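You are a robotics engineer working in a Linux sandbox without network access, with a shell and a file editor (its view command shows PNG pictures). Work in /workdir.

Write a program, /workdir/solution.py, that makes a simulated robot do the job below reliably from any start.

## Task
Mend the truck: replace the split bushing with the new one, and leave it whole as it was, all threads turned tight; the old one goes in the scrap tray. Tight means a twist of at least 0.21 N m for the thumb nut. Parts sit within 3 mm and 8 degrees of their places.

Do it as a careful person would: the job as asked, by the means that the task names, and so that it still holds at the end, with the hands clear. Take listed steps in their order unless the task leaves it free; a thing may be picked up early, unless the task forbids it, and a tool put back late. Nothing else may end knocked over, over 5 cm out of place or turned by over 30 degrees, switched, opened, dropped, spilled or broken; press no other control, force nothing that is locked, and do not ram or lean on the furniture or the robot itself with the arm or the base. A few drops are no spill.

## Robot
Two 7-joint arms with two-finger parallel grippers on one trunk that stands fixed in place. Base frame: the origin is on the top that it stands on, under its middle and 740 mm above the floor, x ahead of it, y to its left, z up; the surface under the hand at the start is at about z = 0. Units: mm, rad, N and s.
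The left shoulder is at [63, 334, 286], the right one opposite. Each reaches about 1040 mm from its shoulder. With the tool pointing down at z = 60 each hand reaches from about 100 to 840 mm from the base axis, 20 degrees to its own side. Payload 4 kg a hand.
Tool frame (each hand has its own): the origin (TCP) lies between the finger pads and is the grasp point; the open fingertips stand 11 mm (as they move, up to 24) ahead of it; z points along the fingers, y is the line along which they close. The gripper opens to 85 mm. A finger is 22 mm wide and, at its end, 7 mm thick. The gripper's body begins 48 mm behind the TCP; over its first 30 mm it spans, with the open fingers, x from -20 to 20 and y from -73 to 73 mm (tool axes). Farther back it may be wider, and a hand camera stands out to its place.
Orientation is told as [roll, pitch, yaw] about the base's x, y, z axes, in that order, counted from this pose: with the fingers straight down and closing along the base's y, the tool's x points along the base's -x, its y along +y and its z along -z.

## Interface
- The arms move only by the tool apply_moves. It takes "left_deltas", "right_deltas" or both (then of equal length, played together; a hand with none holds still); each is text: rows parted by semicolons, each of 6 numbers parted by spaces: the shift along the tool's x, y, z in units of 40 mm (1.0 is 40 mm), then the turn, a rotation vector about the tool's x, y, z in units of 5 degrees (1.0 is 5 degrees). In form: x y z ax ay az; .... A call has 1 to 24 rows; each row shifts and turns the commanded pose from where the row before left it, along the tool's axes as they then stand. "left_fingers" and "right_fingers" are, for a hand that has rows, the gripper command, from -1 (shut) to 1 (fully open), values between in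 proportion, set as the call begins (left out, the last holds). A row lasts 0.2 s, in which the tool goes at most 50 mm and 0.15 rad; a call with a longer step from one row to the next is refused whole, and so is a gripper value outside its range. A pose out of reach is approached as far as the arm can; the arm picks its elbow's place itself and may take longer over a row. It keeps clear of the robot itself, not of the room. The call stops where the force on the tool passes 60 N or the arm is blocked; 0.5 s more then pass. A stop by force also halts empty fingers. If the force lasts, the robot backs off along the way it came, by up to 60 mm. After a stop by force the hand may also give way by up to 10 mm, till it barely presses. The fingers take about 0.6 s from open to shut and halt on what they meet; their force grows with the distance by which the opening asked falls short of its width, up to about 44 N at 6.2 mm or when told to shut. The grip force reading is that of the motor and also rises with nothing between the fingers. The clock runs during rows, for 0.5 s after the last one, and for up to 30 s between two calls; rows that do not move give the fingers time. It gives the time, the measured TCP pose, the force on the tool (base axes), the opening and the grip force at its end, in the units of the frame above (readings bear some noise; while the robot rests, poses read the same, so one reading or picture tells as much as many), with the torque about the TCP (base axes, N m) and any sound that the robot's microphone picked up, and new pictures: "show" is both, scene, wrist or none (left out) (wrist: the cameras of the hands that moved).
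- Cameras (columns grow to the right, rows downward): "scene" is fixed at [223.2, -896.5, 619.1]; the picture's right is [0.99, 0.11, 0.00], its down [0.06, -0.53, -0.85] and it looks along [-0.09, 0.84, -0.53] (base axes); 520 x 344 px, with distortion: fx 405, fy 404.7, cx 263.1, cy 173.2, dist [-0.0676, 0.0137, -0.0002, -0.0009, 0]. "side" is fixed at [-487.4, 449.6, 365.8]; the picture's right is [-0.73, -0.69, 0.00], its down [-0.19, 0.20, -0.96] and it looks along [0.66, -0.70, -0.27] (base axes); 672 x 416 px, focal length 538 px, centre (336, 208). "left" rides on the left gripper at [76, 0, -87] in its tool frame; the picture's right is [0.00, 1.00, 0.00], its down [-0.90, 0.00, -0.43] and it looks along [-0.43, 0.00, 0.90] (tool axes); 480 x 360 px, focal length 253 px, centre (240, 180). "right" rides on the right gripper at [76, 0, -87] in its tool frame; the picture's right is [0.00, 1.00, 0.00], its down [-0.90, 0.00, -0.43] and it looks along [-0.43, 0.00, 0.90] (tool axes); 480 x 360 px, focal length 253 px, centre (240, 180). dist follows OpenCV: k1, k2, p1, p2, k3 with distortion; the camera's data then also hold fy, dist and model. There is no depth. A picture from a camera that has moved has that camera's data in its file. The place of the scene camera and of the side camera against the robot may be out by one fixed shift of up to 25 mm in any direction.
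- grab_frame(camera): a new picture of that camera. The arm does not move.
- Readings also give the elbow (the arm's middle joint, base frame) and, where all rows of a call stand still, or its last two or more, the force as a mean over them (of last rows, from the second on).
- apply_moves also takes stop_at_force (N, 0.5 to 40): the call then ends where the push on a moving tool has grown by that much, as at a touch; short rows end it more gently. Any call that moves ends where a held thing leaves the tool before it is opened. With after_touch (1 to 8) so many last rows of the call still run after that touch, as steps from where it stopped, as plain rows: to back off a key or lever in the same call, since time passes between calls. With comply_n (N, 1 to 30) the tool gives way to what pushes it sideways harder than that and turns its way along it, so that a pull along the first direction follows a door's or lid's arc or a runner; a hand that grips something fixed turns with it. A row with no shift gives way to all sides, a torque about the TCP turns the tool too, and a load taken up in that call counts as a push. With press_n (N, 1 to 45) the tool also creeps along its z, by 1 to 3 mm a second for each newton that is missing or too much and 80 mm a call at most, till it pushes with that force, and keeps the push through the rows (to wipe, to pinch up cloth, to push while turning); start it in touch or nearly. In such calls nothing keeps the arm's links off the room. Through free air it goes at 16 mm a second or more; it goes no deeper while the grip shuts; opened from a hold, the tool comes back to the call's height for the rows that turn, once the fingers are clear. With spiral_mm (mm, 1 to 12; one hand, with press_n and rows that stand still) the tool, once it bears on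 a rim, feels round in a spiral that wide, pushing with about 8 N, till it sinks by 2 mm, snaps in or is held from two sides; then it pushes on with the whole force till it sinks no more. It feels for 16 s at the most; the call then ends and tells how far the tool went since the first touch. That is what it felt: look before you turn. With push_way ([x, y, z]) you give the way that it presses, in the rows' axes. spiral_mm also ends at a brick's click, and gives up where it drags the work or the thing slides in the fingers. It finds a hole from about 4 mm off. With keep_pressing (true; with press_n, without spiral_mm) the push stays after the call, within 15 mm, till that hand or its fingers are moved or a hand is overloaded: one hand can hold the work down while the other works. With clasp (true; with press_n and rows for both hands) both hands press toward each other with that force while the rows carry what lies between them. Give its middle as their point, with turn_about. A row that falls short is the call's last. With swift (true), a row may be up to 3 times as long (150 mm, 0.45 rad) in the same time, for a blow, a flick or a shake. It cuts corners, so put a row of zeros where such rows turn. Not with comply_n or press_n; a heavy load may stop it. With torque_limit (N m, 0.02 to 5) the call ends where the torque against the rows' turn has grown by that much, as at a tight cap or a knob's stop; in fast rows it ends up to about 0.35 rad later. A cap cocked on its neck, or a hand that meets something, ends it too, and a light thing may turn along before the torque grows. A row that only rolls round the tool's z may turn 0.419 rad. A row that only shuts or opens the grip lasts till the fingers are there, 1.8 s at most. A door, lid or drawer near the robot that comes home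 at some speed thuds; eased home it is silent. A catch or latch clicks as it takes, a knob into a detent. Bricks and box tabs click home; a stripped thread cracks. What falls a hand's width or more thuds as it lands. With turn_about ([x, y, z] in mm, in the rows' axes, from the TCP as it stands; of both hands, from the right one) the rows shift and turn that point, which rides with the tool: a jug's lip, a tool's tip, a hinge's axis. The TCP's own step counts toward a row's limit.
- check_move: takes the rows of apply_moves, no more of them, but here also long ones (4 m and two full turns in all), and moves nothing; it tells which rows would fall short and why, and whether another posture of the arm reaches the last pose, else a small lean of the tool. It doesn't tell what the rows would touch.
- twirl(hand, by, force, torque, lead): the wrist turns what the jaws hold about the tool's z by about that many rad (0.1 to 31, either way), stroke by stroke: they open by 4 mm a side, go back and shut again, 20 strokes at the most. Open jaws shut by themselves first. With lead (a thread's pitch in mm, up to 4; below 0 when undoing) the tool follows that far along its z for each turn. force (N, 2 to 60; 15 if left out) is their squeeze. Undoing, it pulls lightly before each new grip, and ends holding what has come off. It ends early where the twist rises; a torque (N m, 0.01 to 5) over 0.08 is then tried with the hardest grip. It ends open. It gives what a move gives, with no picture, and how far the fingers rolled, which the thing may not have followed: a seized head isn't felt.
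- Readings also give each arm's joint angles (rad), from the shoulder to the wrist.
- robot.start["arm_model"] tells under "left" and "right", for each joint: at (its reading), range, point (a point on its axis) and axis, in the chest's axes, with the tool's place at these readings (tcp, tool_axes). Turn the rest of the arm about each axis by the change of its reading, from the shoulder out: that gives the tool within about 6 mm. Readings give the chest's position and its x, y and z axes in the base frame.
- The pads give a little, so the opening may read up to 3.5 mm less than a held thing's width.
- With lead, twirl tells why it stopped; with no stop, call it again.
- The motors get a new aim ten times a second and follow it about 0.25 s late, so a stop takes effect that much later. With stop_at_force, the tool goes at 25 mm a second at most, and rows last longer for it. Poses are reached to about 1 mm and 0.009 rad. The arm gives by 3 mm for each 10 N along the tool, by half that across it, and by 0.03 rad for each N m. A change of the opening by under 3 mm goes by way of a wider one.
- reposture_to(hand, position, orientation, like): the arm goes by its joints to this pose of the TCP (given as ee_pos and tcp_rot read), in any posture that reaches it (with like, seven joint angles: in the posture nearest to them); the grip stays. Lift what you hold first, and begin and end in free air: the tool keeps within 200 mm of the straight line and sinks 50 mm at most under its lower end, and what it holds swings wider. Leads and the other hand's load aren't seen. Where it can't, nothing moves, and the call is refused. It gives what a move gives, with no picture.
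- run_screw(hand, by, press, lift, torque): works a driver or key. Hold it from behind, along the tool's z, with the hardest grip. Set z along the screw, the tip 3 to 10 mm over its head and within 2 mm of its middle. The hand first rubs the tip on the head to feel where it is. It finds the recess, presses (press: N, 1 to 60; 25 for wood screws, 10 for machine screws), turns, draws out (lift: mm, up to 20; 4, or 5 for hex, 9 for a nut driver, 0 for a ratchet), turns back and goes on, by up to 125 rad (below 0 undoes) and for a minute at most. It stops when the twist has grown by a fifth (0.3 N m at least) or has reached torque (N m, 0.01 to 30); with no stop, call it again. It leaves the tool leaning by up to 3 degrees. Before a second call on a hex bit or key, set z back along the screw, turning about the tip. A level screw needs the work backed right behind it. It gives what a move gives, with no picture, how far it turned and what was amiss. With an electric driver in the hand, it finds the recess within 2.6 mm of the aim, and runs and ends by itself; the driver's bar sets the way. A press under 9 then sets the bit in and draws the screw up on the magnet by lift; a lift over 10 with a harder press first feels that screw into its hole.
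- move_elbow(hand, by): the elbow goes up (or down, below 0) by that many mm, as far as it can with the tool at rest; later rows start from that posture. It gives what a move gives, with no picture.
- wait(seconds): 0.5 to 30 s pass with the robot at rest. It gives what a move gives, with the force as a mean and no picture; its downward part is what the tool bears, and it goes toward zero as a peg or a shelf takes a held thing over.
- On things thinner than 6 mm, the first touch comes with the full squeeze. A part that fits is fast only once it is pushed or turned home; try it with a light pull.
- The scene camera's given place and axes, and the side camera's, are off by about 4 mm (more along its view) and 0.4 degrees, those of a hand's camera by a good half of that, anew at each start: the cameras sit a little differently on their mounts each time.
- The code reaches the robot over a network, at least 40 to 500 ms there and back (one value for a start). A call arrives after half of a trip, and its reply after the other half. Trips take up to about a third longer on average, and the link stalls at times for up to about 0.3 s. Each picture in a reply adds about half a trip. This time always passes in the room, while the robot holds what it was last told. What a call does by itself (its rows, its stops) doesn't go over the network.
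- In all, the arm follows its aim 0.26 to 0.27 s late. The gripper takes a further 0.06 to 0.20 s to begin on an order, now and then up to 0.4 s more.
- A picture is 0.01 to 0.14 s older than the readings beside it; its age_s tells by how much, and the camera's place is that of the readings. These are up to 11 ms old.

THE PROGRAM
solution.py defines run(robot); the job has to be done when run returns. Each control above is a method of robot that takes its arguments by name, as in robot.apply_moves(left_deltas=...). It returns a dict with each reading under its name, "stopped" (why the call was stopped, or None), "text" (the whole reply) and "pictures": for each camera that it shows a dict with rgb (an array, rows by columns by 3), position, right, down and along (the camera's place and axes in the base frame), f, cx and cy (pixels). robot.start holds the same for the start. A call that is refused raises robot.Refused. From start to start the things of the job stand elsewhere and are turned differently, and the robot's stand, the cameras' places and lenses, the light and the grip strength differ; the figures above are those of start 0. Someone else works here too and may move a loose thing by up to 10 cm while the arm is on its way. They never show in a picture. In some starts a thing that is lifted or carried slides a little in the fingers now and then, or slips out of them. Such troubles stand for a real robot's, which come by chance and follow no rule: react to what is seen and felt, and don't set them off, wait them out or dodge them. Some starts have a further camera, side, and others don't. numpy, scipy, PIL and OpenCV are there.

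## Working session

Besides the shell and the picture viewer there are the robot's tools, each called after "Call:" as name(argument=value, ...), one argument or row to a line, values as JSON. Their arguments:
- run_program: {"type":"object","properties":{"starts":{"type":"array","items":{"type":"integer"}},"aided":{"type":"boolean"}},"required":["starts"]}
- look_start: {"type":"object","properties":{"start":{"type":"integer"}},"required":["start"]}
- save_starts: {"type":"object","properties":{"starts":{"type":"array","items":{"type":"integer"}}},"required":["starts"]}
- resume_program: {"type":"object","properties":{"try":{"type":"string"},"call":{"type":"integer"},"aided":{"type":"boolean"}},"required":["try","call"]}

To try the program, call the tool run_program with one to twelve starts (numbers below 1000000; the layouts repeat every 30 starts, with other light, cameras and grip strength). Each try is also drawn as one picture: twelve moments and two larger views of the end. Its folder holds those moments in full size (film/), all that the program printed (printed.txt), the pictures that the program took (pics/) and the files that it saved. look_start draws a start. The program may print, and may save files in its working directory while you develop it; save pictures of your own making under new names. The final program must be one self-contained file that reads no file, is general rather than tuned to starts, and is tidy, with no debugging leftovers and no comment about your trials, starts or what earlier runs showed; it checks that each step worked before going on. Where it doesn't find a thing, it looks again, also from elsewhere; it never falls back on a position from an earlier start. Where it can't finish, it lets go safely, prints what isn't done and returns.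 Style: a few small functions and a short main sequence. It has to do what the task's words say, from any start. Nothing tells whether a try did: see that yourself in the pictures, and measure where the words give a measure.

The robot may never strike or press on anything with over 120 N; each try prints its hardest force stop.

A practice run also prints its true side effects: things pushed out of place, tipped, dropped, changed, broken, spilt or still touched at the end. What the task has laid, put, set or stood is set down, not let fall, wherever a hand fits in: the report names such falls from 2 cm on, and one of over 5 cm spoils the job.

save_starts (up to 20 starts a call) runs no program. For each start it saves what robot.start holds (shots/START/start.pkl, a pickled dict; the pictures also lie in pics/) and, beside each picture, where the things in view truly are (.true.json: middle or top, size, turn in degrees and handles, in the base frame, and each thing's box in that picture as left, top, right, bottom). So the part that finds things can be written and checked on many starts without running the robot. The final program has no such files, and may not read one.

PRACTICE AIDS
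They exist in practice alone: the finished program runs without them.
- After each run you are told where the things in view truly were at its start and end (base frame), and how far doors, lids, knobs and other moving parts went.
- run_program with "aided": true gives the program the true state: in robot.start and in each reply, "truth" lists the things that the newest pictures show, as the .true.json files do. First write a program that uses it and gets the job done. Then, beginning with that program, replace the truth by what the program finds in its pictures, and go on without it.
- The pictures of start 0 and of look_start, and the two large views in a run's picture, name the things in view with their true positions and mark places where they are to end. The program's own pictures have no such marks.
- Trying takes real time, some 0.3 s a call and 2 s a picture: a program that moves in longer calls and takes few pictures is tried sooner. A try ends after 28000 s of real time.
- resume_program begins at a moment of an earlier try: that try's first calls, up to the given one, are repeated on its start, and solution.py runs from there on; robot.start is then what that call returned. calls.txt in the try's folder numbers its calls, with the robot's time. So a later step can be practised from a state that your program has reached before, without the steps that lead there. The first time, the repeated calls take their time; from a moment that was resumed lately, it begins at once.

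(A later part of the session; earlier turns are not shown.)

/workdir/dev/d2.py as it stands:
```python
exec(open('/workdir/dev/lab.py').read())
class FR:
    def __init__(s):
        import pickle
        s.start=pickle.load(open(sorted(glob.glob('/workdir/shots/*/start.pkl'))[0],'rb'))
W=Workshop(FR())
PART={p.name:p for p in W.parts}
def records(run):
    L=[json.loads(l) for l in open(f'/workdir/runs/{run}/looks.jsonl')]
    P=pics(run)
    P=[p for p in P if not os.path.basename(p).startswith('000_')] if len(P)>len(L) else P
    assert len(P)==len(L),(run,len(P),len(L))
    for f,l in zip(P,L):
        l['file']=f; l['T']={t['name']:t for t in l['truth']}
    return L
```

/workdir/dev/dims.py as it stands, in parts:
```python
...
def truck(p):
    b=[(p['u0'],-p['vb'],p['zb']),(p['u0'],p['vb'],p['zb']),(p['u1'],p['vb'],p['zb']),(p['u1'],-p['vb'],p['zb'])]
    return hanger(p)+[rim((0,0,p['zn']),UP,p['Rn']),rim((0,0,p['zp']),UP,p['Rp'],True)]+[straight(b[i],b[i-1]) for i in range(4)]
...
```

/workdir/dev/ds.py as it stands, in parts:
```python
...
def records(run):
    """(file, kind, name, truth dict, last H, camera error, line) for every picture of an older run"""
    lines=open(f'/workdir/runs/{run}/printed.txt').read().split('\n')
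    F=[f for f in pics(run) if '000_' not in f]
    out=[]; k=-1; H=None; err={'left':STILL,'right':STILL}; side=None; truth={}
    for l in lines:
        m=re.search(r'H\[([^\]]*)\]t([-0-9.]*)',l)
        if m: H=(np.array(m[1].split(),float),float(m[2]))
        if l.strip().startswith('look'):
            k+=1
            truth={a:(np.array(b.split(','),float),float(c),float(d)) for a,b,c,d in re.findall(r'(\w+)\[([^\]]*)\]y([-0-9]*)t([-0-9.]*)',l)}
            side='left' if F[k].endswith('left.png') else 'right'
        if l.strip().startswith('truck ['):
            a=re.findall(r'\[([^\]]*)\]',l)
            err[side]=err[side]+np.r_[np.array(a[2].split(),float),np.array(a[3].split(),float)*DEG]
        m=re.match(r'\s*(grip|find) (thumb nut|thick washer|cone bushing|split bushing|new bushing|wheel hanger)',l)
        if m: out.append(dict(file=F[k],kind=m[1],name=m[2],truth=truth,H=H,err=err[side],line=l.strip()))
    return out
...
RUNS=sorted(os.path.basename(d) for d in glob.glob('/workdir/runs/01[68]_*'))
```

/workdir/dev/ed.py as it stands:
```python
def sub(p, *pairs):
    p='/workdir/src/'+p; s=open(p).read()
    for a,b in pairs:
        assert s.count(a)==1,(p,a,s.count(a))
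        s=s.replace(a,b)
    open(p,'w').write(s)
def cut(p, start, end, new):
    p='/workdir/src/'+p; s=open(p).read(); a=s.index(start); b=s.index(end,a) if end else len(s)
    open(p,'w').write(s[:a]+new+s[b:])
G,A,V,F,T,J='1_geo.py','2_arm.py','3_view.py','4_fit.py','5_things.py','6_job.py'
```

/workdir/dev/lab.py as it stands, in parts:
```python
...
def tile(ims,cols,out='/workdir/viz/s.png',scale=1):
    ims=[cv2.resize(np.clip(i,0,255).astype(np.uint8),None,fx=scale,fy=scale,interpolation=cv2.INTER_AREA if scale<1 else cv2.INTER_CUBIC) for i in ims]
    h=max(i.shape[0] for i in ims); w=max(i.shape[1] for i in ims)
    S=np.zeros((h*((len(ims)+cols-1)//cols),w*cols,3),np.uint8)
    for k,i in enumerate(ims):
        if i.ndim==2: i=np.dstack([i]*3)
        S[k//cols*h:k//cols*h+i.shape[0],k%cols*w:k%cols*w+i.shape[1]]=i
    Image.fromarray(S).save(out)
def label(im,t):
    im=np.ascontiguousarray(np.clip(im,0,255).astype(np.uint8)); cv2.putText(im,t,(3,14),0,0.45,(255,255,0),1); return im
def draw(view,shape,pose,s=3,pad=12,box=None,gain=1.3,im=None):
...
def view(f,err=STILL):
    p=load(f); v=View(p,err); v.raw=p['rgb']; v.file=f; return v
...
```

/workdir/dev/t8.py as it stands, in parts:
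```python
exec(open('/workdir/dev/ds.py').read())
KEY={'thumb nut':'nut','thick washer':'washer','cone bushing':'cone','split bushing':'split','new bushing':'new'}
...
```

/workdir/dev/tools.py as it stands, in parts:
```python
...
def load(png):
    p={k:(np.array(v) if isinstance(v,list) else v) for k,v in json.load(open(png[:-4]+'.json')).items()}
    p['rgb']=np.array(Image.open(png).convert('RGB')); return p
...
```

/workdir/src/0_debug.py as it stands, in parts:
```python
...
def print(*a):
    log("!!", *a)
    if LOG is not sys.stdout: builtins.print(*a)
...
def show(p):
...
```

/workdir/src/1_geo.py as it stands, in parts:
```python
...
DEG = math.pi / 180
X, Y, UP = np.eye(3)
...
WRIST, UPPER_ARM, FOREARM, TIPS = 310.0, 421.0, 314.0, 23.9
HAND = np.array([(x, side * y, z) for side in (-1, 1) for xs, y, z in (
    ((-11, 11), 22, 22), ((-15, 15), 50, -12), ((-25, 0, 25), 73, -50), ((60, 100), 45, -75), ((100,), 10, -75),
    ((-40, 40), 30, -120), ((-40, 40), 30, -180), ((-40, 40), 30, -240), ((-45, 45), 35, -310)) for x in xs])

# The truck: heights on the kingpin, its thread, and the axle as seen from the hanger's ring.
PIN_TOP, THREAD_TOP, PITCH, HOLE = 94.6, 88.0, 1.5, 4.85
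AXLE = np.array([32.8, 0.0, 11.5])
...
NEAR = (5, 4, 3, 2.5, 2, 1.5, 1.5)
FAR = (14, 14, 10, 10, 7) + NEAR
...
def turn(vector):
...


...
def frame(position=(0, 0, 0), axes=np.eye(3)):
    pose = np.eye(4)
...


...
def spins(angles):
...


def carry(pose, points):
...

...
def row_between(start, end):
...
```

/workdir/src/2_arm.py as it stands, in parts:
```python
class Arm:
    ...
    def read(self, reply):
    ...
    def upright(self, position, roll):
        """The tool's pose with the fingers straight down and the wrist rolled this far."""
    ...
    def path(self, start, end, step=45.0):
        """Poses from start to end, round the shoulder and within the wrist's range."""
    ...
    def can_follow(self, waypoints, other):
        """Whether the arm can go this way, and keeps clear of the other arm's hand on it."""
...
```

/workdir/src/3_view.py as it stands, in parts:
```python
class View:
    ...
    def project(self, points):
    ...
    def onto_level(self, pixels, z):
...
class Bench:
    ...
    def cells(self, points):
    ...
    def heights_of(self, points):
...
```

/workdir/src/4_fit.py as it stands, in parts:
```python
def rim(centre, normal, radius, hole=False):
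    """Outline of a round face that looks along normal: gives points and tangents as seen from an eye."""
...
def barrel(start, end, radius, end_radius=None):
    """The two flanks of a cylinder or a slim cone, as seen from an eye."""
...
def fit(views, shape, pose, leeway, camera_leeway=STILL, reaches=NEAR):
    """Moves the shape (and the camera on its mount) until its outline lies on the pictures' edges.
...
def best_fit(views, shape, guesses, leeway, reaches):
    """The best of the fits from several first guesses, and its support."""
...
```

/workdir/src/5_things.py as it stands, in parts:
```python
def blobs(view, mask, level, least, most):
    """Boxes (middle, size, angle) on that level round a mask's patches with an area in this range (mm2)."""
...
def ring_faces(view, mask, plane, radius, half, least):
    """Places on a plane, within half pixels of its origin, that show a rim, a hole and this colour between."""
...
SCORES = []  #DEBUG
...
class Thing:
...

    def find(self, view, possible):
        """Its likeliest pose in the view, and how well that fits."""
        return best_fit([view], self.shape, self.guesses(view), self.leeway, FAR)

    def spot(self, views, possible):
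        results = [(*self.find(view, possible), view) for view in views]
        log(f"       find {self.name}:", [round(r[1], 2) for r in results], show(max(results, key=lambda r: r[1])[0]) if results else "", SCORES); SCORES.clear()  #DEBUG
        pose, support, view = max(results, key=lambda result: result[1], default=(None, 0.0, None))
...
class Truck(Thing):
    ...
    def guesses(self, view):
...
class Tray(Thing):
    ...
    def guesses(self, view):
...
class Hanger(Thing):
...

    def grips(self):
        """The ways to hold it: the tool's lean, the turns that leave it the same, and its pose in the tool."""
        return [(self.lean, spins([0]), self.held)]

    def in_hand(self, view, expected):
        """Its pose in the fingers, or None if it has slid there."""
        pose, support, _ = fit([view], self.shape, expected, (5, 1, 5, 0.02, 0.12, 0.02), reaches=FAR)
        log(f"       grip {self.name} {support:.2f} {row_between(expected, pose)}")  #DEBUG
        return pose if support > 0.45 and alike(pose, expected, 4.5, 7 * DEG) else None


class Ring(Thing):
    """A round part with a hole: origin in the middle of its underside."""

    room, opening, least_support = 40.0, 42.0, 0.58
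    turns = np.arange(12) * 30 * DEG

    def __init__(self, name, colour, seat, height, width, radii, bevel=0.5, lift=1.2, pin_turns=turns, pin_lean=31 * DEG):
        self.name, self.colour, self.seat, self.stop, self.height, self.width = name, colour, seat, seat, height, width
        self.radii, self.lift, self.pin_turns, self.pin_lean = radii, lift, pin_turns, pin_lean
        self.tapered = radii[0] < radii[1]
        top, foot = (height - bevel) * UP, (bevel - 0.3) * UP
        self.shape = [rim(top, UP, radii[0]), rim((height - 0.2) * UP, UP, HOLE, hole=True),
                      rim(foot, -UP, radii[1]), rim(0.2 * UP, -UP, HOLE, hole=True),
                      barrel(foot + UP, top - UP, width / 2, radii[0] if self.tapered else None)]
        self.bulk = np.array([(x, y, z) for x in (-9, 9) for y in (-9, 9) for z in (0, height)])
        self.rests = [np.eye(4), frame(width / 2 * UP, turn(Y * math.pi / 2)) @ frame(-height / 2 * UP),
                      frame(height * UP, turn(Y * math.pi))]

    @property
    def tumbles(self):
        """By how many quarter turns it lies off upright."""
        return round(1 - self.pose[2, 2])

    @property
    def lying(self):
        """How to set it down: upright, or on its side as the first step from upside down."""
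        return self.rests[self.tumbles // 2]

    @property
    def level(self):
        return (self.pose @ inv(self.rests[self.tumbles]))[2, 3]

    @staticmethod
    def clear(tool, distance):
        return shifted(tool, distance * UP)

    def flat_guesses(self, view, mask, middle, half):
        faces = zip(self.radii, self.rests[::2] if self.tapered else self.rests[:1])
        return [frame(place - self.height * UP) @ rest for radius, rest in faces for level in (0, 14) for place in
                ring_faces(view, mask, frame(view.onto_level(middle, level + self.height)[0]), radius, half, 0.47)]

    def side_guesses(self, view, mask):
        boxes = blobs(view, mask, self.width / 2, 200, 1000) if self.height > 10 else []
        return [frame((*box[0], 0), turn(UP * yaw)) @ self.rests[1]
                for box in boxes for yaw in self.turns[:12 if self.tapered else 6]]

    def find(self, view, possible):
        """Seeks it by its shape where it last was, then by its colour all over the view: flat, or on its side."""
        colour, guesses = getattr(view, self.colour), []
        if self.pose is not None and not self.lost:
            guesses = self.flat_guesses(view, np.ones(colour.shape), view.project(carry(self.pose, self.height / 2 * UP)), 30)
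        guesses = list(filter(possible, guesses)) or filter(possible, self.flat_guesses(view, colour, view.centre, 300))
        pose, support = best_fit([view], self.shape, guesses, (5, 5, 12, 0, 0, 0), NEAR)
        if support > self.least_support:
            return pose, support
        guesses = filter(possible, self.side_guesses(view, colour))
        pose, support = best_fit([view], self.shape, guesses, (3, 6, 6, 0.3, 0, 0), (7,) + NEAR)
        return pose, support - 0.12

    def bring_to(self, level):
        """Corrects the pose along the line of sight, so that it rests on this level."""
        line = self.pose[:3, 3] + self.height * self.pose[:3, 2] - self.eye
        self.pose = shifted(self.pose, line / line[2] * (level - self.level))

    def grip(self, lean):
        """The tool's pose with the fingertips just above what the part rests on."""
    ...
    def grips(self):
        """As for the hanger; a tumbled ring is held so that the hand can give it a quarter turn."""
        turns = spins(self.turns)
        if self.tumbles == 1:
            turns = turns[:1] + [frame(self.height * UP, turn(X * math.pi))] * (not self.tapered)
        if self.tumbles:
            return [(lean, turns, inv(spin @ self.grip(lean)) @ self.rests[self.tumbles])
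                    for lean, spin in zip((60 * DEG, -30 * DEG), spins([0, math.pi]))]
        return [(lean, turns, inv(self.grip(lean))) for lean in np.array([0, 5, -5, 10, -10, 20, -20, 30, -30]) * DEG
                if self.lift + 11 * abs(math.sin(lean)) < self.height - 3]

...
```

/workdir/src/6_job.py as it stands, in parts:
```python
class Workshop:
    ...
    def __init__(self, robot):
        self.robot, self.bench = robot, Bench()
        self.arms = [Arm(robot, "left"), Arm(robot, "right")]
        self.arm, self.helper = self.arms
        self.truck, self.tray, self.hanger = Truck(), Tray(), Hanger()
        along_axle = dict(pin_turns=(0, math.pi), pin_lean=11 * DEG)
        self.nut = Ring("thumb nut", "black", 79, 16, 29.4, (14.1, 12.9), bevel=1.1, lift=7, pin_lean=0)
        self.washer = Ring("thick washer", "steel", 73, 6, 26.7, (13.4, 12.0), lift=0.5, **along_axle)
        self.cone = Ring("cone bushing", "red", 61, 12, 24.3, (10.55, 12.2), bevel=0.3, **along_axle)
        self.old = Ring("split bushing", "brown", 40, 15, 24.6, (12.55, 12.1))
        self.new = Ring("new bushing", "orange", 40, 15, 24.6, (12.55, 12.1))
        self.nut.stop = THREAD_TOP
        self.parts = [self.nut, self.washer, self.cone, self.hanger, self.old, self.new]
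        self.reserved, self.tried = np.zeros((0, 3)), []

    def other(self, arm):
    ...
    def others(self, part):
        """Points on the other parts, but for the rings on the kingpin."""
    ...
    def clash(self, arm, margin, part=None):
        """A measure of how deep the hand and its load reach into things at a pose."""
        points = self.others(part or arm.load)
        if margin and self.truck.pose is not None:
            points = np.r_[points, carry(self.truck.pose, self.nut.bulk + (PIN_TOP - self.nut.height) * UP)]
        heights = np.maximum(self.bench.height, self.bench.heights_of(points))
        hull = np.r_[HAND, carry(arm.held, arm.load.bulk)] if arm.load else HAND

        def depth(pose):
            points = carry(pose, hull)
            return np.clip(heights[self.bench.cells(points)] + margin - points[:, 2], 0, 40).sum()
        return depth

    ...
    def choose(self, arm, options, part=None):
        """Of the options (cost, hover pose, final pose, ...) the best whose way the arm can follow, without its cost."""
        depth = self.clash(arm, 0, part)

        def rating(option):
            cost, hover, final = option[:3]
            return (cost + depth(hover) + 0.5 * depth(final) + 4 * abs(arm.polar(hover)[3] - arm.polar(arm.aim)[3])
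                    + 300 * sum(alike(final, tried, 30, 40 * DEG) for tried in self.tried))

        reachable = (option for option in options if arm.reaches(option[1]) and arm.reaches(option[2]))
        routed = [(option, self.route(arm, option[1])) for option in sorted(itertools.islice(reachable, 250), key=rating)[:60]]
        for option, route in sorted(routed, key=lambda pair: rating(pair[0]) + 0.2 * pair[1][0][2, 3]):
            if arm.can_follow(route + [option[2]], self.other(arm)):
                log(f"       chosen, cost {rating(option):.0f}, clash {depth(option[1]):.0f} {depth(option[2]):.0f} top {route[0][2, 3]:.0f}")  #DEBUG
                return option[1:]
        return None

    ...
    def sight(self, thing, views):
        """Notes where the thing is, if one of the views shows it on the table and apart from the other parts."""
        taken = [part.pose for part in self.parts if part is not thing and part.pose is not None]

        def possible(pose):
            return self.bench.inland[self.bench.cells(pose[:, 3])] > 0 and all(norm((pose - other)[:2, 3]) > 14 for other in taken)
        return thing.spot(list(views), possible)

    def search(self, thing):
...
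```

```bash
cd /workdir && for r in runs/019*; do f=$r/log.txt; [ -f $f ] || f=$r/printed.txt; echo $r $(grep -o "clash [0-9]* [0-9]*" $f | sed 's/clash //' | tr ' ' '/' | tr '\n' ' '); done; python - <<'E'
exec(open('/workdir/dev/d2.py').read())
L=records('020_start39'); M=records('020_start42')
ims=[]
for l,n in [(L[i],'new bushing') for i in (13,14,15,17,19,20)]+[(M[i],'thumb nut') for i in (16,17,18)]:
    v=view(l['file'],np.array(l['err'])); c=v.project(np.array(l['T'][n]['centre'])).astype(int)
    big=np.pad(v.raw,((60,60),(60,60),(0,0))); m=np.pad(getattr(v,PART[n].colour),60)
    c=np.clip(c,0,(480,360))
    ims.append(label(cv2.resize(big[c[1]:c[1]+120,c[0]:c[0]+120],None,fx=2,fy=2,interpolation=cv2.INTER_CUBIC)*1.2,os.path.basename(l['file'])))
    ims.append(cv2.resize(m[c[1]:c[1]+120,c[0]:c[0]+120].astype(np.uint8)*255,None,fx=2,fy=2,interpolation=0))
tile(ims,6)
E
```

```text
runs/019_start33 0/0 0/0 0/0 0/0 0/0 0/0 40/40 0/0 0/0 0/111 0/63 0/0 0/0 0/40 0/0 0/3 0/0 0/0 0/0 0/0
runs/019_start34 0/0 0/0 0/0 0/0 0/0 0/0 80/160 0/0 0/0 0/101 0/65 0/0 0/0 0/19 40/40 0/0 0/0 80/160 0/0 0/4 0/0 0/0 0/0 0/0
runs/019_start36 0/0 0/0 0/0 0/0 0/3 0/0 0/0 0/0 0/0 0/0 0/132 0/131 0/0 0/0 0/0 0/0 0/3 0/0 0/0 0/0 0/0
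runs/019_start37 0/0 0/0 0/0 0/0 0/0 0/0 40/40 0/0 0/0 0/98
runs/019_start42
runs/019_start44 0/0 0/0 0/0 0/0 0/0 0/0 0/0 0/0 0/0 0/94 0/65 0/0 0/0 0/0 0/0 0/4 0/0 0/0 0/0 0/0 0/0
runs/019_start49 0/0 0/0 0/0 0/0 0/0 0/0 0/0 0/0 0/0 0/137 0/58 0/0 0/0 0/0 0/0 0/2 0/0 0/2 0/2 0/1 0/0 0/0 0/0
runs/019_start58 0/0 0/0 0/0 0/0 0/0 0/0 0/0 0/0 0/0 0/99 0/55 0/0 0/0 0/0 0/0 0/2 0/0 0/0 0/0 0/0
```

View /workdir/viz/s.png

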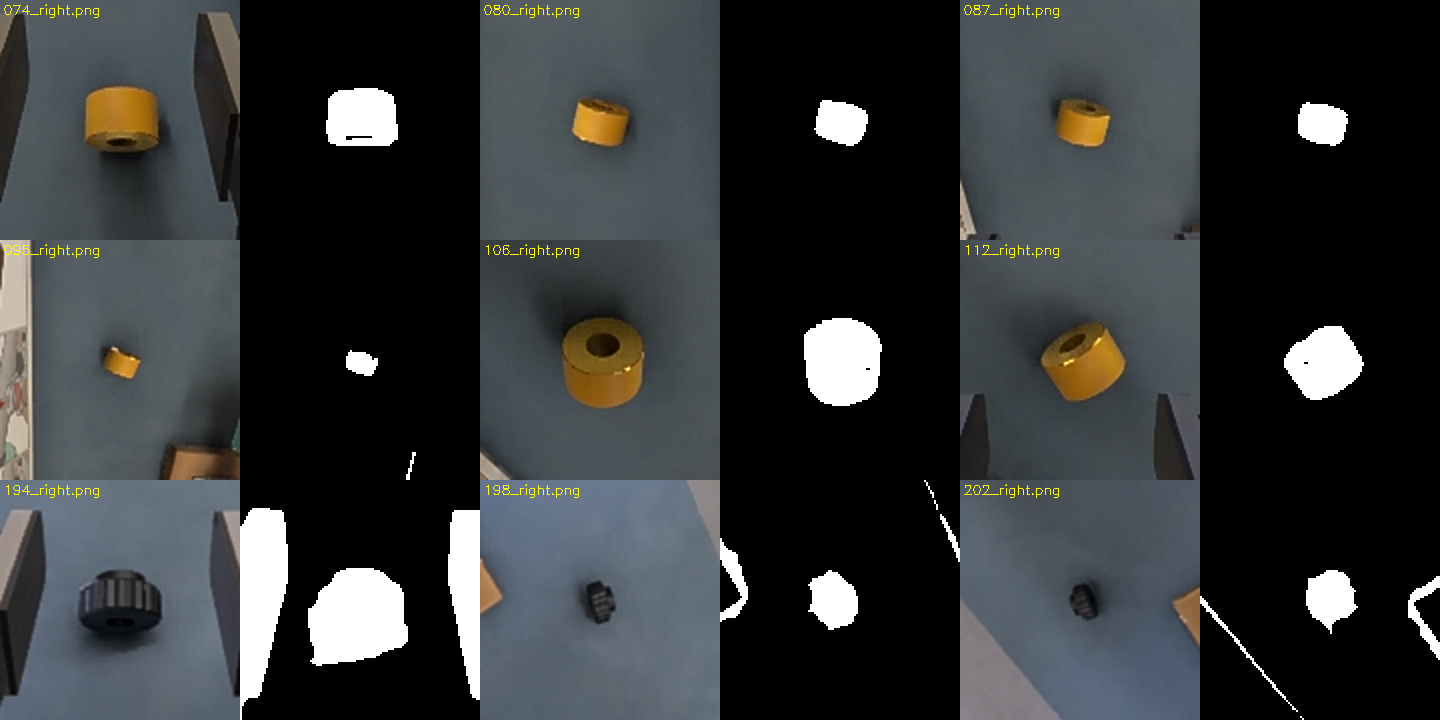

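```bash
cd /workdir && python - <<'E'
exec(open('/workdir/dev/d2.py').read())
L=records('020_start39'); M=records('020_start42')
ims=[]
def crop(l,n,h=40,s=5):
    v=view(l['file'],np.array(l['err'])); c=v.project(np.array(l['T'][n]['centre'])).astype(int)
    big=np.pad(v.raw,((h,h),(h,h),(0,0))); c=np.clip(c,0,(480,360))
    return label(255*(cv2.resize(big[c[1]:c[1]+2*h,c[0]:c[0]+2*h],None,fx=s,fy=s,interpolation=cv2.INTER_CUBIC)/255)**0.6*1.2,os.path.basename(l['file'])+str(l['T'][n]['centre']))
for i,l in enumerate(L):
    if i>60: print(i,l['caller'],l['T'].get('thumb nut'), view(l['file']).project(np.array(l['T']['thumb nut']['centre'])) if 'thumb nut' in l['T'] else '')
ims=[crop(M[16],'thumb nut'),crop(M[17],'thumb nut',20,10),crop(M[14],'thumb nut'),crop(M[15],'thumb nut')]+[crop(l,'thumb nut',20,10) for l in L[-3:]]
tile(ims,4)
print(M[16]['T']['thumb nut'],M[15]['T']['thumb nut'])
E
```

```text
61 hover_over {'name': 'thumb nut', 'centre': [276.0, -361.0, 87.0], 'size': [30.0, 29.0, 16.0], 'yaw': -45.0, 'tilt': 0, 'foot_top_z': [79.0, 95.0]} [473.75 290.04]
62 hover_over {'name': 'thumb nut', 'centre': [276.0, -361.0, 87.0], 'size': [30.0, 29.0, 16.0], 'yaw': -45.0, 'tilt': 0, 'foot_top_z': [79.0, 95.0]} [714.37 226.27]
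63 hover_over {'name': 'thumb nut', 'centre': [276.0, -361.0, 87.0], 'size': [30.0, 29.0, 16.0], 'yaw': -45.0, 'tilt': 0, 'foot_top_z': [79.0, 95.0]} [473.63 287.93]
64 hover_over {'name': 'thumb nut', 'centre': [276.0, -361.0, 87.0], 'size': [30.0, 29.0, 16.0], 'yaw': -45.0, 'tilt': 0, 'foot_top_z': [79.0, 95.0]} [711.13 228.51]
65 hover_over {'name': 'thumb nut', 'centre': [276.0, -361.0, 87.0], 'size': [30.0, 29.0, 16.0], 'yaw': -45.0, 'tilt': 0, 'foot_top_z': [79.0, 95.0]} [474.56 288.94]
66 set_down {'name': 'thumb nut', 'centre': [279.0, -501.0, 8.0], 'size': [30.0, 29.0, 16.0], 'yaw': 146.0, 'tilt': 0, 'foot_top_z': [0.0, 16.0]} [239.88 173.13]
67 hover_over {'name': 'thumb nut', 'centre': [279.0, -501.0, 8.0], 'size': [30.0, 29.0, 16.0], 'yaw': 146.0, 'tilt': 0, 'foot_top_z': [0.0, 16.0]} [239.36 130.02]
68 set_down {'name': 'thumb nut', 'centre': [262.0, -559.0, 8.0], 'size': [30.0, 29.0, 16.0], 'yaw': -162.0, 'tilt': 0, 'foot_top_z': [0.0, 16.0]} [124.22 335.7 ]
69 set_down {'name': 'thumb nut', 'centre': [262.0, -559.0, 8.0], 'size': [30.0, 29.0, 16.0], 'yaw': -162.0, 'tilt': 0, 'foot_top_z': [0.0, 16.0]} [363.99 384.27]
70 hover_over {'name': 'thumb nut', 'centre': [262.0, -559.0, 8.0], 'size': [30.0, 29.0, 16.0], 'yaw': -162.0, 'tilt': 0, 'foot_top_z': [0.0, 16.0]} [339.06 274.38]
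{'name': 'thumb nut', 'centre': [402.0, -643.0, 14.0], 'size': [30.0, 29.0, 16.0], 'yaw': 121.0, 'tilt': 90, 'foot_top_z': [0.0, 29.0]} {'name': 'thumb nut', 'centre': [479.0, -520.0, 8.0], 'size': [30.0, 29.0, 16.0], 'yaw': -160.0, 'tilt': 0, 'foot_top_z': [0.0, 16.0]}
```

View /workdir/viz/s.png

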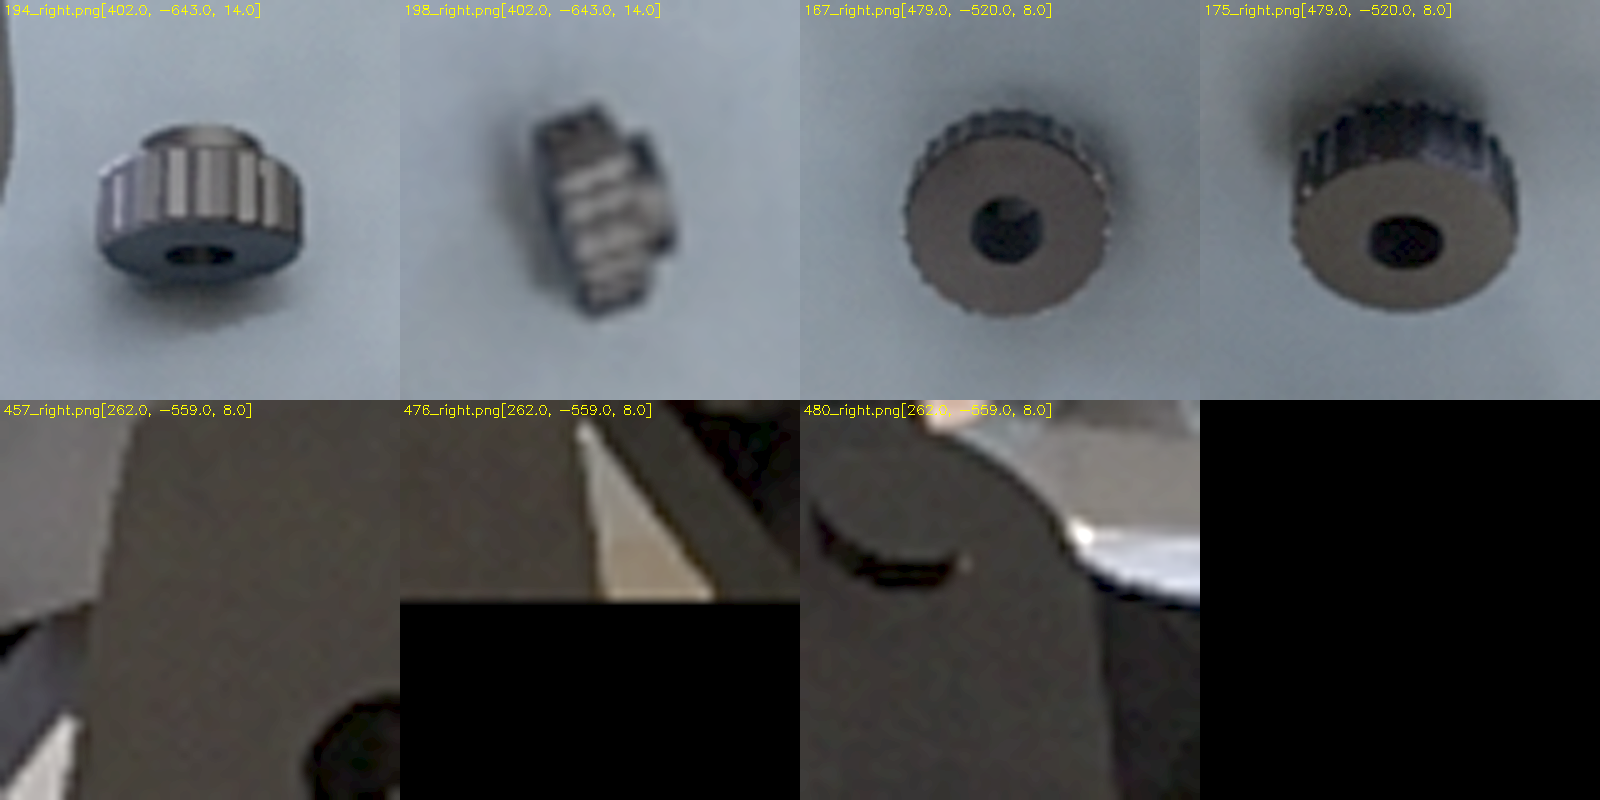

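```bash
cd /workdir && cat > dev/n1.py <<'E'
exec(open('/workdir/dev/d2.py').read())
M=records('020_start42')
def shape(r0=14.1,z0=14.9,r1=14.3,z1=5.2,rc=9,rb=14.7):
    return [rim(z0*UP,UP,r0),rim(15.8*UP,UP,HOLE,hole=True),barrel((z1+1)*UP,14*UP,rb),rim(z1*UP,-UP,r1),rim(0.3*UP,-UP,rc),rim(0.2*UP,-UP,HOLE,hole=True)]
ims=[]
for i in (16,17,18,14,15):
    l=M[i]; v=view(l['file'],np.array(l['err'])); t=l['T']['thumb nut']
    S=shape()
    if t['tilt']>45: gs=[frame(t['centre'],turn(UP*(t['yaw']+a)*DEG)@turn(Y*math.pi/2))@frame(-8*UP) for a in (90,)]
    else: gs=[frame(t['centre'])@frame(-8*UP)]
    p,s=best_fit([v],S[:4],gs,(2,2,2,.05,.05,0),NEAR)
    print(i,show(p),s, row_between(gs[0],p))
    c=v.project(np.array(t['centre'])).astype(int); h=30 if i in(16,14,15) else 15
    ims.append(draw(v,S,p,s=480//(2*h),box=(*(c-h),*(c+h)),gain=2))
tile(ims,3)
E
python dev/n1.py
```

```text
16 [ 409.1 -639.4   13.6] [   0.3   88.2 -149.3] 0.4761164 [ 0.38  0.64  0.04  0.01 -0.03 -0.  ]
17 [ 409.5 -639.    13.6] [-180.    88.1   31. ] 0.697013 [ 0.37  0.42 -0.53  0.    0.03  0.  ]
18 [ 408.7 -639.8   14.1] [  -0.3   88.7 -148.7] 0.6298802 [-0.09  0.72  0.58 -0.01 -0.02 -0.  ]
14 [ 479.6 -520.6   -0. ] [ 0.3 -0.2 -0. ] 0.86861956 [ 0.62 -0.63 -0.01  0.   -0.    0.  ]
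15 [ 479.2 -519.6   -1.1] [ 0.6 -0.6 -0. ] 0.92672294 [ 0.19  0.43 -1.06  0.01 -0.01  0.  ]
```

View /workdir/viz/s.png

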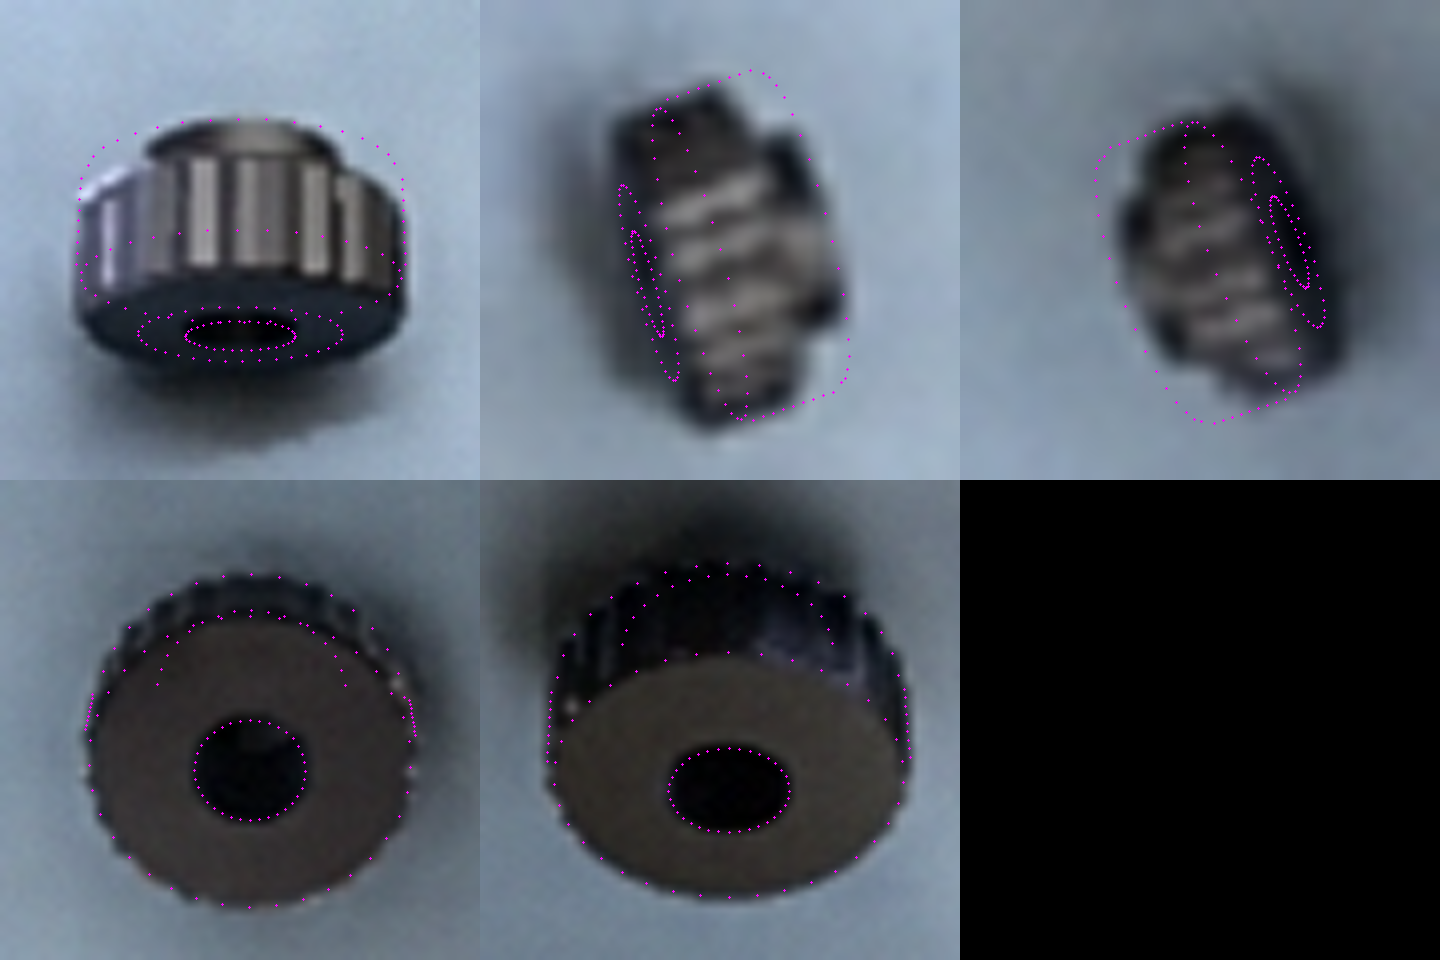

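```bash
cd /workdir && cp -r src src_020 && python - <<'E'
exec(open('/workdir/dev/ed.py').read())
cut(G,"HAND = np.array(","\n# The truck",'''HAND = np.array([(x, side * y, z) for side in (-1, 1) for xs, y, z in (
    ((-11, 11), 22, 22), ((-15, 15), 50, -12), ((-25, 0, 25), 73, -50), ((60, 100), 45, -75), ((100,), 10, -75),
    *((xs, y, z) for z in range(-310, -100, 40) for xs, y in (((-50, 50), 10), ((-30, 30), 40)))) for x in xs])
''')
sub(T,('''    def find(self, view, possible):
        """Its likeliest pose in the view, and how well that fits."""
        return best_fit([view], self.shape, self.guesses(view), self.leeway, FAR)

    def spot(self, views, possible):
        results = [(*self.find(view, possible), view) for view in views]
''','''    def find(self, view, doubt):
        """Its likeliest pose in the view, and how well that fits."""
        return best_fit([view], self.shape, self.guesses(view), self.leeway, FAR)

    def spot(self, views, doubt):
        """Takes its pose from the view that shows it best, if any does; doubt rates unlikely poses."""
        results = [(*self.find(view, doubt), view) for view in views]
'''))
cut(T,"class Ring(Thing):","    @staticmethod\n    def clear",'''class Ring(Thing):
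    """A round part with a hole: origin in the middle of its underside."""

    room, opening, least_support = 40.0, 42.0, 0.58
    turns = np.arange(12) * 30 * DEG

    def __init__(self, name, colour, seat, height, width, radii, sided=False, lift=1.2, pin_turns=turns, pin_lean=31 * DEG):
        self.name, self.colour, self.seat, self.stop, self.height, self.width = name, colour, seat, seat, height, width
        self.radii, self.sided, self.lift, self.pin_turns, self.pin_lean = radii, sided, lift, pin_turns, pin_lean
        self.shape = [rim((height - 0.2) * UP, UP, HOLE, hole=True), rim(0.2 * UP, -UP, HOLE, hole=True), *self.body()]
        self.bulk = np.array([(x, y, z) for x in (-9, 9) for y in (-9, 9) for z in (0, height)])
        self.rests = [np.eye(4), self.tilted(90 * DEG), frame(height * UP, turn(Y * math.pi))]

    def body(self):
        top, foot = (self.height - 0.4) * UP, 0.1 * UP
        return [rim(top, UP, self.radii[0]), rim(foot, -UP, self.radii[1]),
                barrel(foot + UP, top - UP, self.width / 2, self.radii[0] if self.sided else None)]

    def tilted(self, angle):
        return frame(self.width / 2 * UP, turn(Y * angle)) @ frame(-self.height / 2 * UP)

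    @property
    def tumbles(self):
        """By how many quarter turns it lies off upright."""
        return round(1 - self.pose[2, 2])

    @property
    def lying(self):
        """How to set it down: upright or, if it has tumbled, so that it settles a quarter turn nearer to that."""
        return self.tilted((90 * self.tumbles - 68) * DEG) if self.tumbles else self.rests[0]

    @property
    def level(self):
        return (self.pose @ inv(self.rests[self.tumbles]))[2, 3]

''')
cut(T,"    def flat_guesses(","    def bring_to",'''    def flat_guesses(self, view, mask, middle, half):
        faces = zip(self.radii, self.rests[::2] if self.sided else self.rests[:1])
        return [frame(place - self.height * UP) @ rest for radius, rest in faces for level in (0, 14) for place in
                ring_faces(view, mask, frame(view.onto_level(middle, level + self.height)[0]), radius, half, 0.47)]

    def side_guesses(self, view, mask):
        boxes = blobs(view, mask, self.width / 2, 200, 1500) if self.height > 10 else []
        return [frame((*box[0], 0), turn(UP * yaw)) @ self.rests[1]
                for box in boxes for yaw in self.turns[:12 if self.sided else 6]]

    def find(self, view, doubt):
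        """Seeks it by its shape where it last was, then by its colour all over the view: flat, or on its side."""
        def best(guesses, leeway, reaches, handicap=0.0):
            fits = (fit([view], self.shape, guess, leeway, reaches=reaches) for guess in guesses if doubt(guess) < 0.3)
            return max([(None, 0.0)] + [(pose, support - doubt(pose) - handicap) for pose, support, _ in fits], key=lambda fit: fit[1])

        colour, found = getattr(view, self.colour), (None, 0.0)
        if self.pose is not None and not self.lost:
            middle = view.project(carry(self.pose, self.height / 2 * UP))
            found = best(self.flat_guesses(view, np.ones(colour.shape), middle, 30), (5, 5, 12, 0, 0, 0), NEAR)
        if found[1] < self.least_support:
            found = best(self.flat_guesses(view, colour, view.centre, 300), (5, 5, 12, 0, 0, 0), NEAR)
        if found[1] < 0.68:
            found = max(found, best(self.side_guesses(view, colour), (3, 6, 6, 0.3, 0, 0), (7,) + NEAR, 0.08), key=lambda fit: fit[1])
        return found

''')
cut(T,"    def grips(self):\n        \"\"\"As for the hanger","        return [(lean, turns, inv(self.grip(lean)))",'''    def grips(self):
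        """As for the hanger; a tumbled ring is held so that the hand can tip it over."""
        turns = spins(self.turns)
        if self.tumbles == 1:
            turns = turns[:1] + [frame(self.height * UP, turn(X * math.pi))] * (not self.sided)
        if self.tumbles:
            return [(lean, turns, inv(spin @ self.grip(lean)) @ self.rests[self.tumbles])
                    for lean, spin in zip(np.array([-8, -22, 32]) * DEG, spins([math.pi, math.pi, 0]))]
''')
open('/workdir/src/'+T,'a').write('''

class Nut(Ring):
    """A knurled head on a narrow collar, which shows only from the side and from below."""

    def body(self):
        collar = rim(0.3 * UP, -UP, self.radii[1])
        return [rim(14.9 * UP, UP, self.radii[0]), rim(5.2 * UP, -UP, 14.3), barrel(6 * UP, 14 * UP, self.width / 2),
                lambda eye: collar(eye) if eye[2] < 0.45 * norm(eye) else np.zeros((2, 0, 3))]
''')
sub(J,('self.nut = Ring("thumb nut", "black", 79, 16, 29.4, (14.1, 12.9), bevel=1.1, lift=7, pin_lean=0)','self.nut = Nut("thumb nut", "black", 79, 16, 29.4, (14.1, 9.0), sided=True, lift=7, pin_lean=0)'),
('(10.55, 12.2), bevel=0.3,','(10.55, 12.2), sided=True,'),
('''        def possible(pose):
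            return self.bench.inland[self.bench.cells(pose[:, 3])] > 0 and all(norm((pose - other)[:2, 3]) > 14 for other in taken)
        return thing.spot(list(views), possible)
''','''        def doubt(pose):
            cell = self.bench.cells(pose[:, 3])
            if self.bench.inland[cell] == 0 or any(norm((pose - other)[:2, 3]) < 14 for other in taken):
                return 1.0
            return 0.0 if self.bench.bare[cell] or thing in (self.old, self.new) else 0.15
        return thing.spot(list(views), doubt)
'''),
('"""Notes where the thing is, if one of the views shows it on the table and apart from the other parts."""','"""Notes where the thing is, if a view shows it apart from the other parts and, above all, on bare table."""'),
('''        points = self.others(part or arm.load)
        if margin and self.truck.pose is not None:
            points = np.r_[points, carry(self.truck.pose, self.nut.bulk + (PIN_TOP - self.nut.height) * UP)]
        heights = np.maximum(self.bench.height, self.bench.heights_of(points))
        hull = np.r_[HAND, carry(arm.held, arm.load.bulk)] if arm.load else HAND

        def depth(pose):
            points = carry(pose, hull)
            return np.clip(heights[self.bench.cells(points)] + margin - points[:, 2], 0, 40).sum()
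''','''        things = np.maximum(self.bench.height, self.bench.heights_of(self.others(part or arm.load)))
        pin = np.zeros(3) if self.truck.pose is None else self.truck.pose[:3, 3]
        with_pin = np.maximum(things, self.bench.heights_of(pin + self.nut.bulk + (PIN_TOP - self.nut.height) * UP))
        hull = np.r_[HAND, carry(arm.held, arm.load.bulk)] if arm.load else HAND

        def depth(pose):
            points = carry(pose, hull)
            heights = with_pin if margin or norm((pose[:3, 3] - pin)[:2]) > 70 else things
            return np.clip(heights[self.bench.cells(points)] + margin - points[:, 2], 0, 40).sum()
'''),
('''            if arm.can_follow(route + [option[2]], self.other(arm)):''','''            if depth(option[1]) < 170 and arm.can_follow(route + [option[2]], self.other(arm)):'''),
)
E
cat > dev/t10.py <<'E'
exec(open('/workdir/dev/d2.py').read())
def nodoubt(p): return 0.0
for r,n,idx in (('020_start39','new bushing',range(13,24)),('020_start42','thumb nut',(16,17,18))):
    L=records(r)
    for i in idx:
        l=L[i]; v=view(l['file'],np.array(l['err'])); P=PART[n]; t=l['T'][n]
        for lost in (True,False):
            P.lost=lost; P.pose=frame(np.array(t['centre'])+(4,-3,0))@frame(-P.height/2*UP)
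            t0=time.time(); p,s=P.find(v,nodoubt)
            print(r,i,lost,round(s,2),None if p is None else ((carry(p,P.height/2*UP)-t['centre']).round(1),p[:3,2].round(2)),t['yaw'],round(time.time()-t0,1))
E
python dev/t10.py
```

```text
020_start39 13 True 0.88 (array([-0.5,  0.1,  1.2]), array([-0.5 ,  0.87,  0.  ])) -150.0 0.3
020_start39 13 False 0.88 (array([-0.5,  0.1,  1.2]), array([-0.5 ,  0.87,  0.  ])) -150.0 0.3
020_start39 14 True 0.68 (array([-0.5, -0.1,  0.1]), array([-0.52,  0.86,  0.  ])) -150.0 0.3
020_start39 14 False 0.68 (array([-0.5, -0.1,  0.1]), array([-0.52,  0.86,  0.  ])) -150.0 0.2
020_start39 15 True 0.84 (array([-0.3, -0.4,  0.7]), array([-0.51,  0.86,  0.  ])) -150.0 0.2
020_start39 15 False 0.84 (array([-0.3, -0.4,  0.7]), array([-0.51,  0.86,  0.  ])) -150.0 0.1
020_start39 16 True 0.79 (array([-0.4,  0.4, -0.4]), array([-0.53,  0.85,  0.  ])) -150.0 0.2
020_start39 16 False 0.79 (array([-0.4,  0.4, -0.4]), array([-0.53,  0.85,  0.  ])) -150.0 0.2
020_start39 17 True 0.83 (array([-0.1,  0.5,  0. ]), array([-0.48,  0.88,  0.  ])) -150.0 0.3
020_start39 17 False 0.83 (array([-0.1,  0.5,  0. ]), array([-0.48,  0.88,  0.  ])) -150.0 0.3
020_start39 18 True 0.75 (array([ 217.9, -739. ,   -0.1]), array([0.97, 0.26, 0.  ])) -150.0 0.6
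020_start39 18 False 0.75 (array([ 217.9, -739. ,   -0.1]), array([0.97, 0.26, 0.  ])) -150.0 0.6
020_start39 19 True 0.88 (array([-0.5,  0. , -0.2]), array([-0.51,  0.86,  0.  ])) -150.0 0.2
020_start39 19 False 0.88 (array([-0.5,  0. , -0.2]), array([-0.51,  0.86,  0.  ])) -150.0 0.1
020_start39 20 True 0.91 (array([-0.4, -0.7,  0.5]), array([-0.5 ,  0.87,  0.  ])) -150.0 0.2
020_start39 20 False 0.91 (array([-0.4, -0.7,  0.5]), array([-0.5 ,  0.87,  0.  ])) -150.0 0.2
020_start39 21 True 0.7 (array([ 3.6, -6.1, -7.2]), array([0., 0., 1.])) -150.0 0.2
020_start39 21 False 0.86 (array([-0.3,  0.1, -0.3]), array([-0.51,  0.86,  0.  ])) -150.0 0.1
020_start39 22 True 0.87 (array([-0.6, -0.7,  1.3]), array([-0.51,  0.86,  0.  ])) -150.0 0.2
020_start39 22 False 0.87 (array([-0.6, -0.7,  1.3]), array([-0.51,  0.86,  0.  ])) -150.0 0.2
020_start39 23 True 0.9 (array([-0.1, -0.3,  0.3]), array([-0.5 ,  0.87,  0.  ])) -150.0 0.2
020_start39 23 False 0.68 (array([ 4.3, -7.6, -5.5]), array([0., 0., 1.])) -150.0 0.0
020_start42 16 True 0.65 (array([ 3.5,  1.3, -0.2]), array([-0.84, -0.55,  0.  ])) 121.0 0.5
020_start42 16 False 0.65 (array([ 3.5,  1.3, -0.2]), array([-0.84, -0.55,  0.  ])) 121.0 0.6
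020_start42 17 True 0.73 (array([-601.2,  422.3,    1.3]), array([0.54, 0.84, 0.  ])) 121.0 2.3
020_start42 17 False 0.73 (array([-601.2,  422.3,    1.3]), array([0.54, 0.84, 0.  ])) 121.0 2.3
020_start42 18 True 0.74 (array([-0.8,  5.5,  0.9]), array([ 0.88, -0.47,  0.  ])) 121.0 1.3
020_start42 18 False 0.74 (array([-0.8,  5.5,  0.9]), array([ 0.88, -0.47,  0.  ])) 121.0 1.3
```

```bash
cd /workdir && python - <<'E'
exec(open('/workdir/dev/ed.py').read())
sub(T,("if found[1] < 0.68:","if found[1] < 0.78:"),
('''                for box in boxes for yaw in self.turns[:12 if self.sided else 6]]''','''                for box in boxes if norm(box[0] - view.pose[:2, 3]) < 250 for yaw in self.turns[:12 if self.sided else 6]]'''))
E
cat > dev/t9.py <<'E'
exec(open('/workdir/dev/ds.py').read())
import collections
R=collections.defaultdict(list)
for run in RUNS+sorted(os.path.basename(d) for d in glob.glob('/workdir/runs/019_*')):
    try: recs=records(run)
    except Exception as e: print(run,'skip',e); continue
    for r in recs:
        if r['kind']!='find' or r['name']=='wheel hanger' or r['line'].count('(')>1: continue
        P=PART[r['name']]; key={'thumb nut':'nut','thick washer':'washer','cone bushing':'cone','split bushing':'split','new bushing':'new'}[r['name']]
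        if key not in r['truth']: continue
        c=r['truth'][key][0]; v=view(r['file'],r['err'])
        if norm(v.pose[:3,3]-c)>230: continue
        P.lost=False; P.pose=frame(c+(4,-3,0))@frame(-P.height/2*UP)
        p,s=P.find(v,lambda p:0.0)
        e=99 if p is None else norm((carry(p,P.height/2*UP)-c)[:2]); u=None if p is None else p[2,2]
        R[key].append((s,e))
        if e>2.5 or u<0.9 or s<0.72: print(run,os.path.basename(r['file']),key,round(s,2),round(e,1),u)
for k,a in R.items(): a=np.array(a); print(k,len(a),np.percentile(a[:,0],[0,10,50]),np.percentile(a[:,1],[50,90,100]))
E
time python dev/t9.py
```

```text
016_start53 255_right.png cone 0.98 3.4 1.0
016_start53 273_right.png cone 0.98 2.8 1.0
016_start53 361_right.png split 0.85 4.4 1.0
018_start36 177_right.png cone 0.75 14.1 -1.0
018_start36 183_right.png cone 0.65 13.2 2.1322677155658695e-16
018_start36 187_right.png cone 0.66 9.6 -1.0
018_start36 190_right.png cone 0.68 19.6 -1.0
018_start36 195_right.png cone 0.5 47.7 2.2165177667774453e-16
018_start36 200_right.png cone 0.63 15.2 2.1484098371560966e-16
018_start36 203_right.png cone 0.65 9.9 2.1746296393979268e-16
018_start38 208_right.png split 0.98 2.6 1.0
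018_start46 166_right.png cone 0.88 2.8 1.0
018_start49 458_right.png nut 0.5 118.7 2.2191985084625824e-16
nut 22 [0.5  0.82 0.89] [  0.84   1.58 118.74]
washer 20 [0.82 0.87 0.95] [0.74 1.81 2.01]
cone 31 [0.5  0.65 0.93] [ 1.44 14.12 47.68]
split 10 [0.79 0.84 0.97] [1.15 2.8  4.37]
new 11 [0.88 0.89 0.97] [1.24 1.86 2.15]
real	0m25.746s
user	0m24.942s
sys	0m0.644s
```

```bash
cd /workdir && python - <<'E'
exec(open('/workdir/dev/ds.py').read())
r=[r for r in records('018_start49') if r['file'].endswith('458_right.png')][0]
print(r['line'],r['truth'])
v=view(r['file'],r['err']); P=PART['thumb nut']; c=r['truth']['nut'][0]
print(v.project(c))
P.lost=False; P.pose=frame(c+(4,-3,0))@frame(-P.height/2*UP); SCORES.clear()
print(P.find(v,lambda p:0.0),SCORES)
tile([v.raw*1.3,v.black*255.],2,scale=1.3)
E
```

```text
find thumb nut: 0.62 [ 168.1 -217.2   -0.5] [0. 0. 0.] [0.36, 0.33] {'new': (array([ 276., -361.,   48.]), -68.0, 1.0), 'hanger': (array([ 293., -343.,   66.]), -43.0, 3.0), 'cone': (array([ 276., -361.,   68.]), -155.0, 3.0), 'washer': (array([ 276., -361.,   77.]), 92.0, 3.0), 'nut': (array([ 281., -499.,    8.]), 177.0, 0.0), 'split': (array([  30., -142.,   12.]), 90.0, 0.0)}
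[512.98  37.23]
(array([[  -0.  ,    1.  ,    0.03,  302.51],
       [  -0.  ,    0.03,   -1.  , -374.28],
       [  -1.  ,   -0.  ,    0.  ,   15.22],
       [   0.  ,    0.  ,    0.  ,    1.  ]]), np.float32(0.50420195)) [0.02, 0.02, 0.06, 0.05, 0.37, 0.33, 0.41, 0.37]
```

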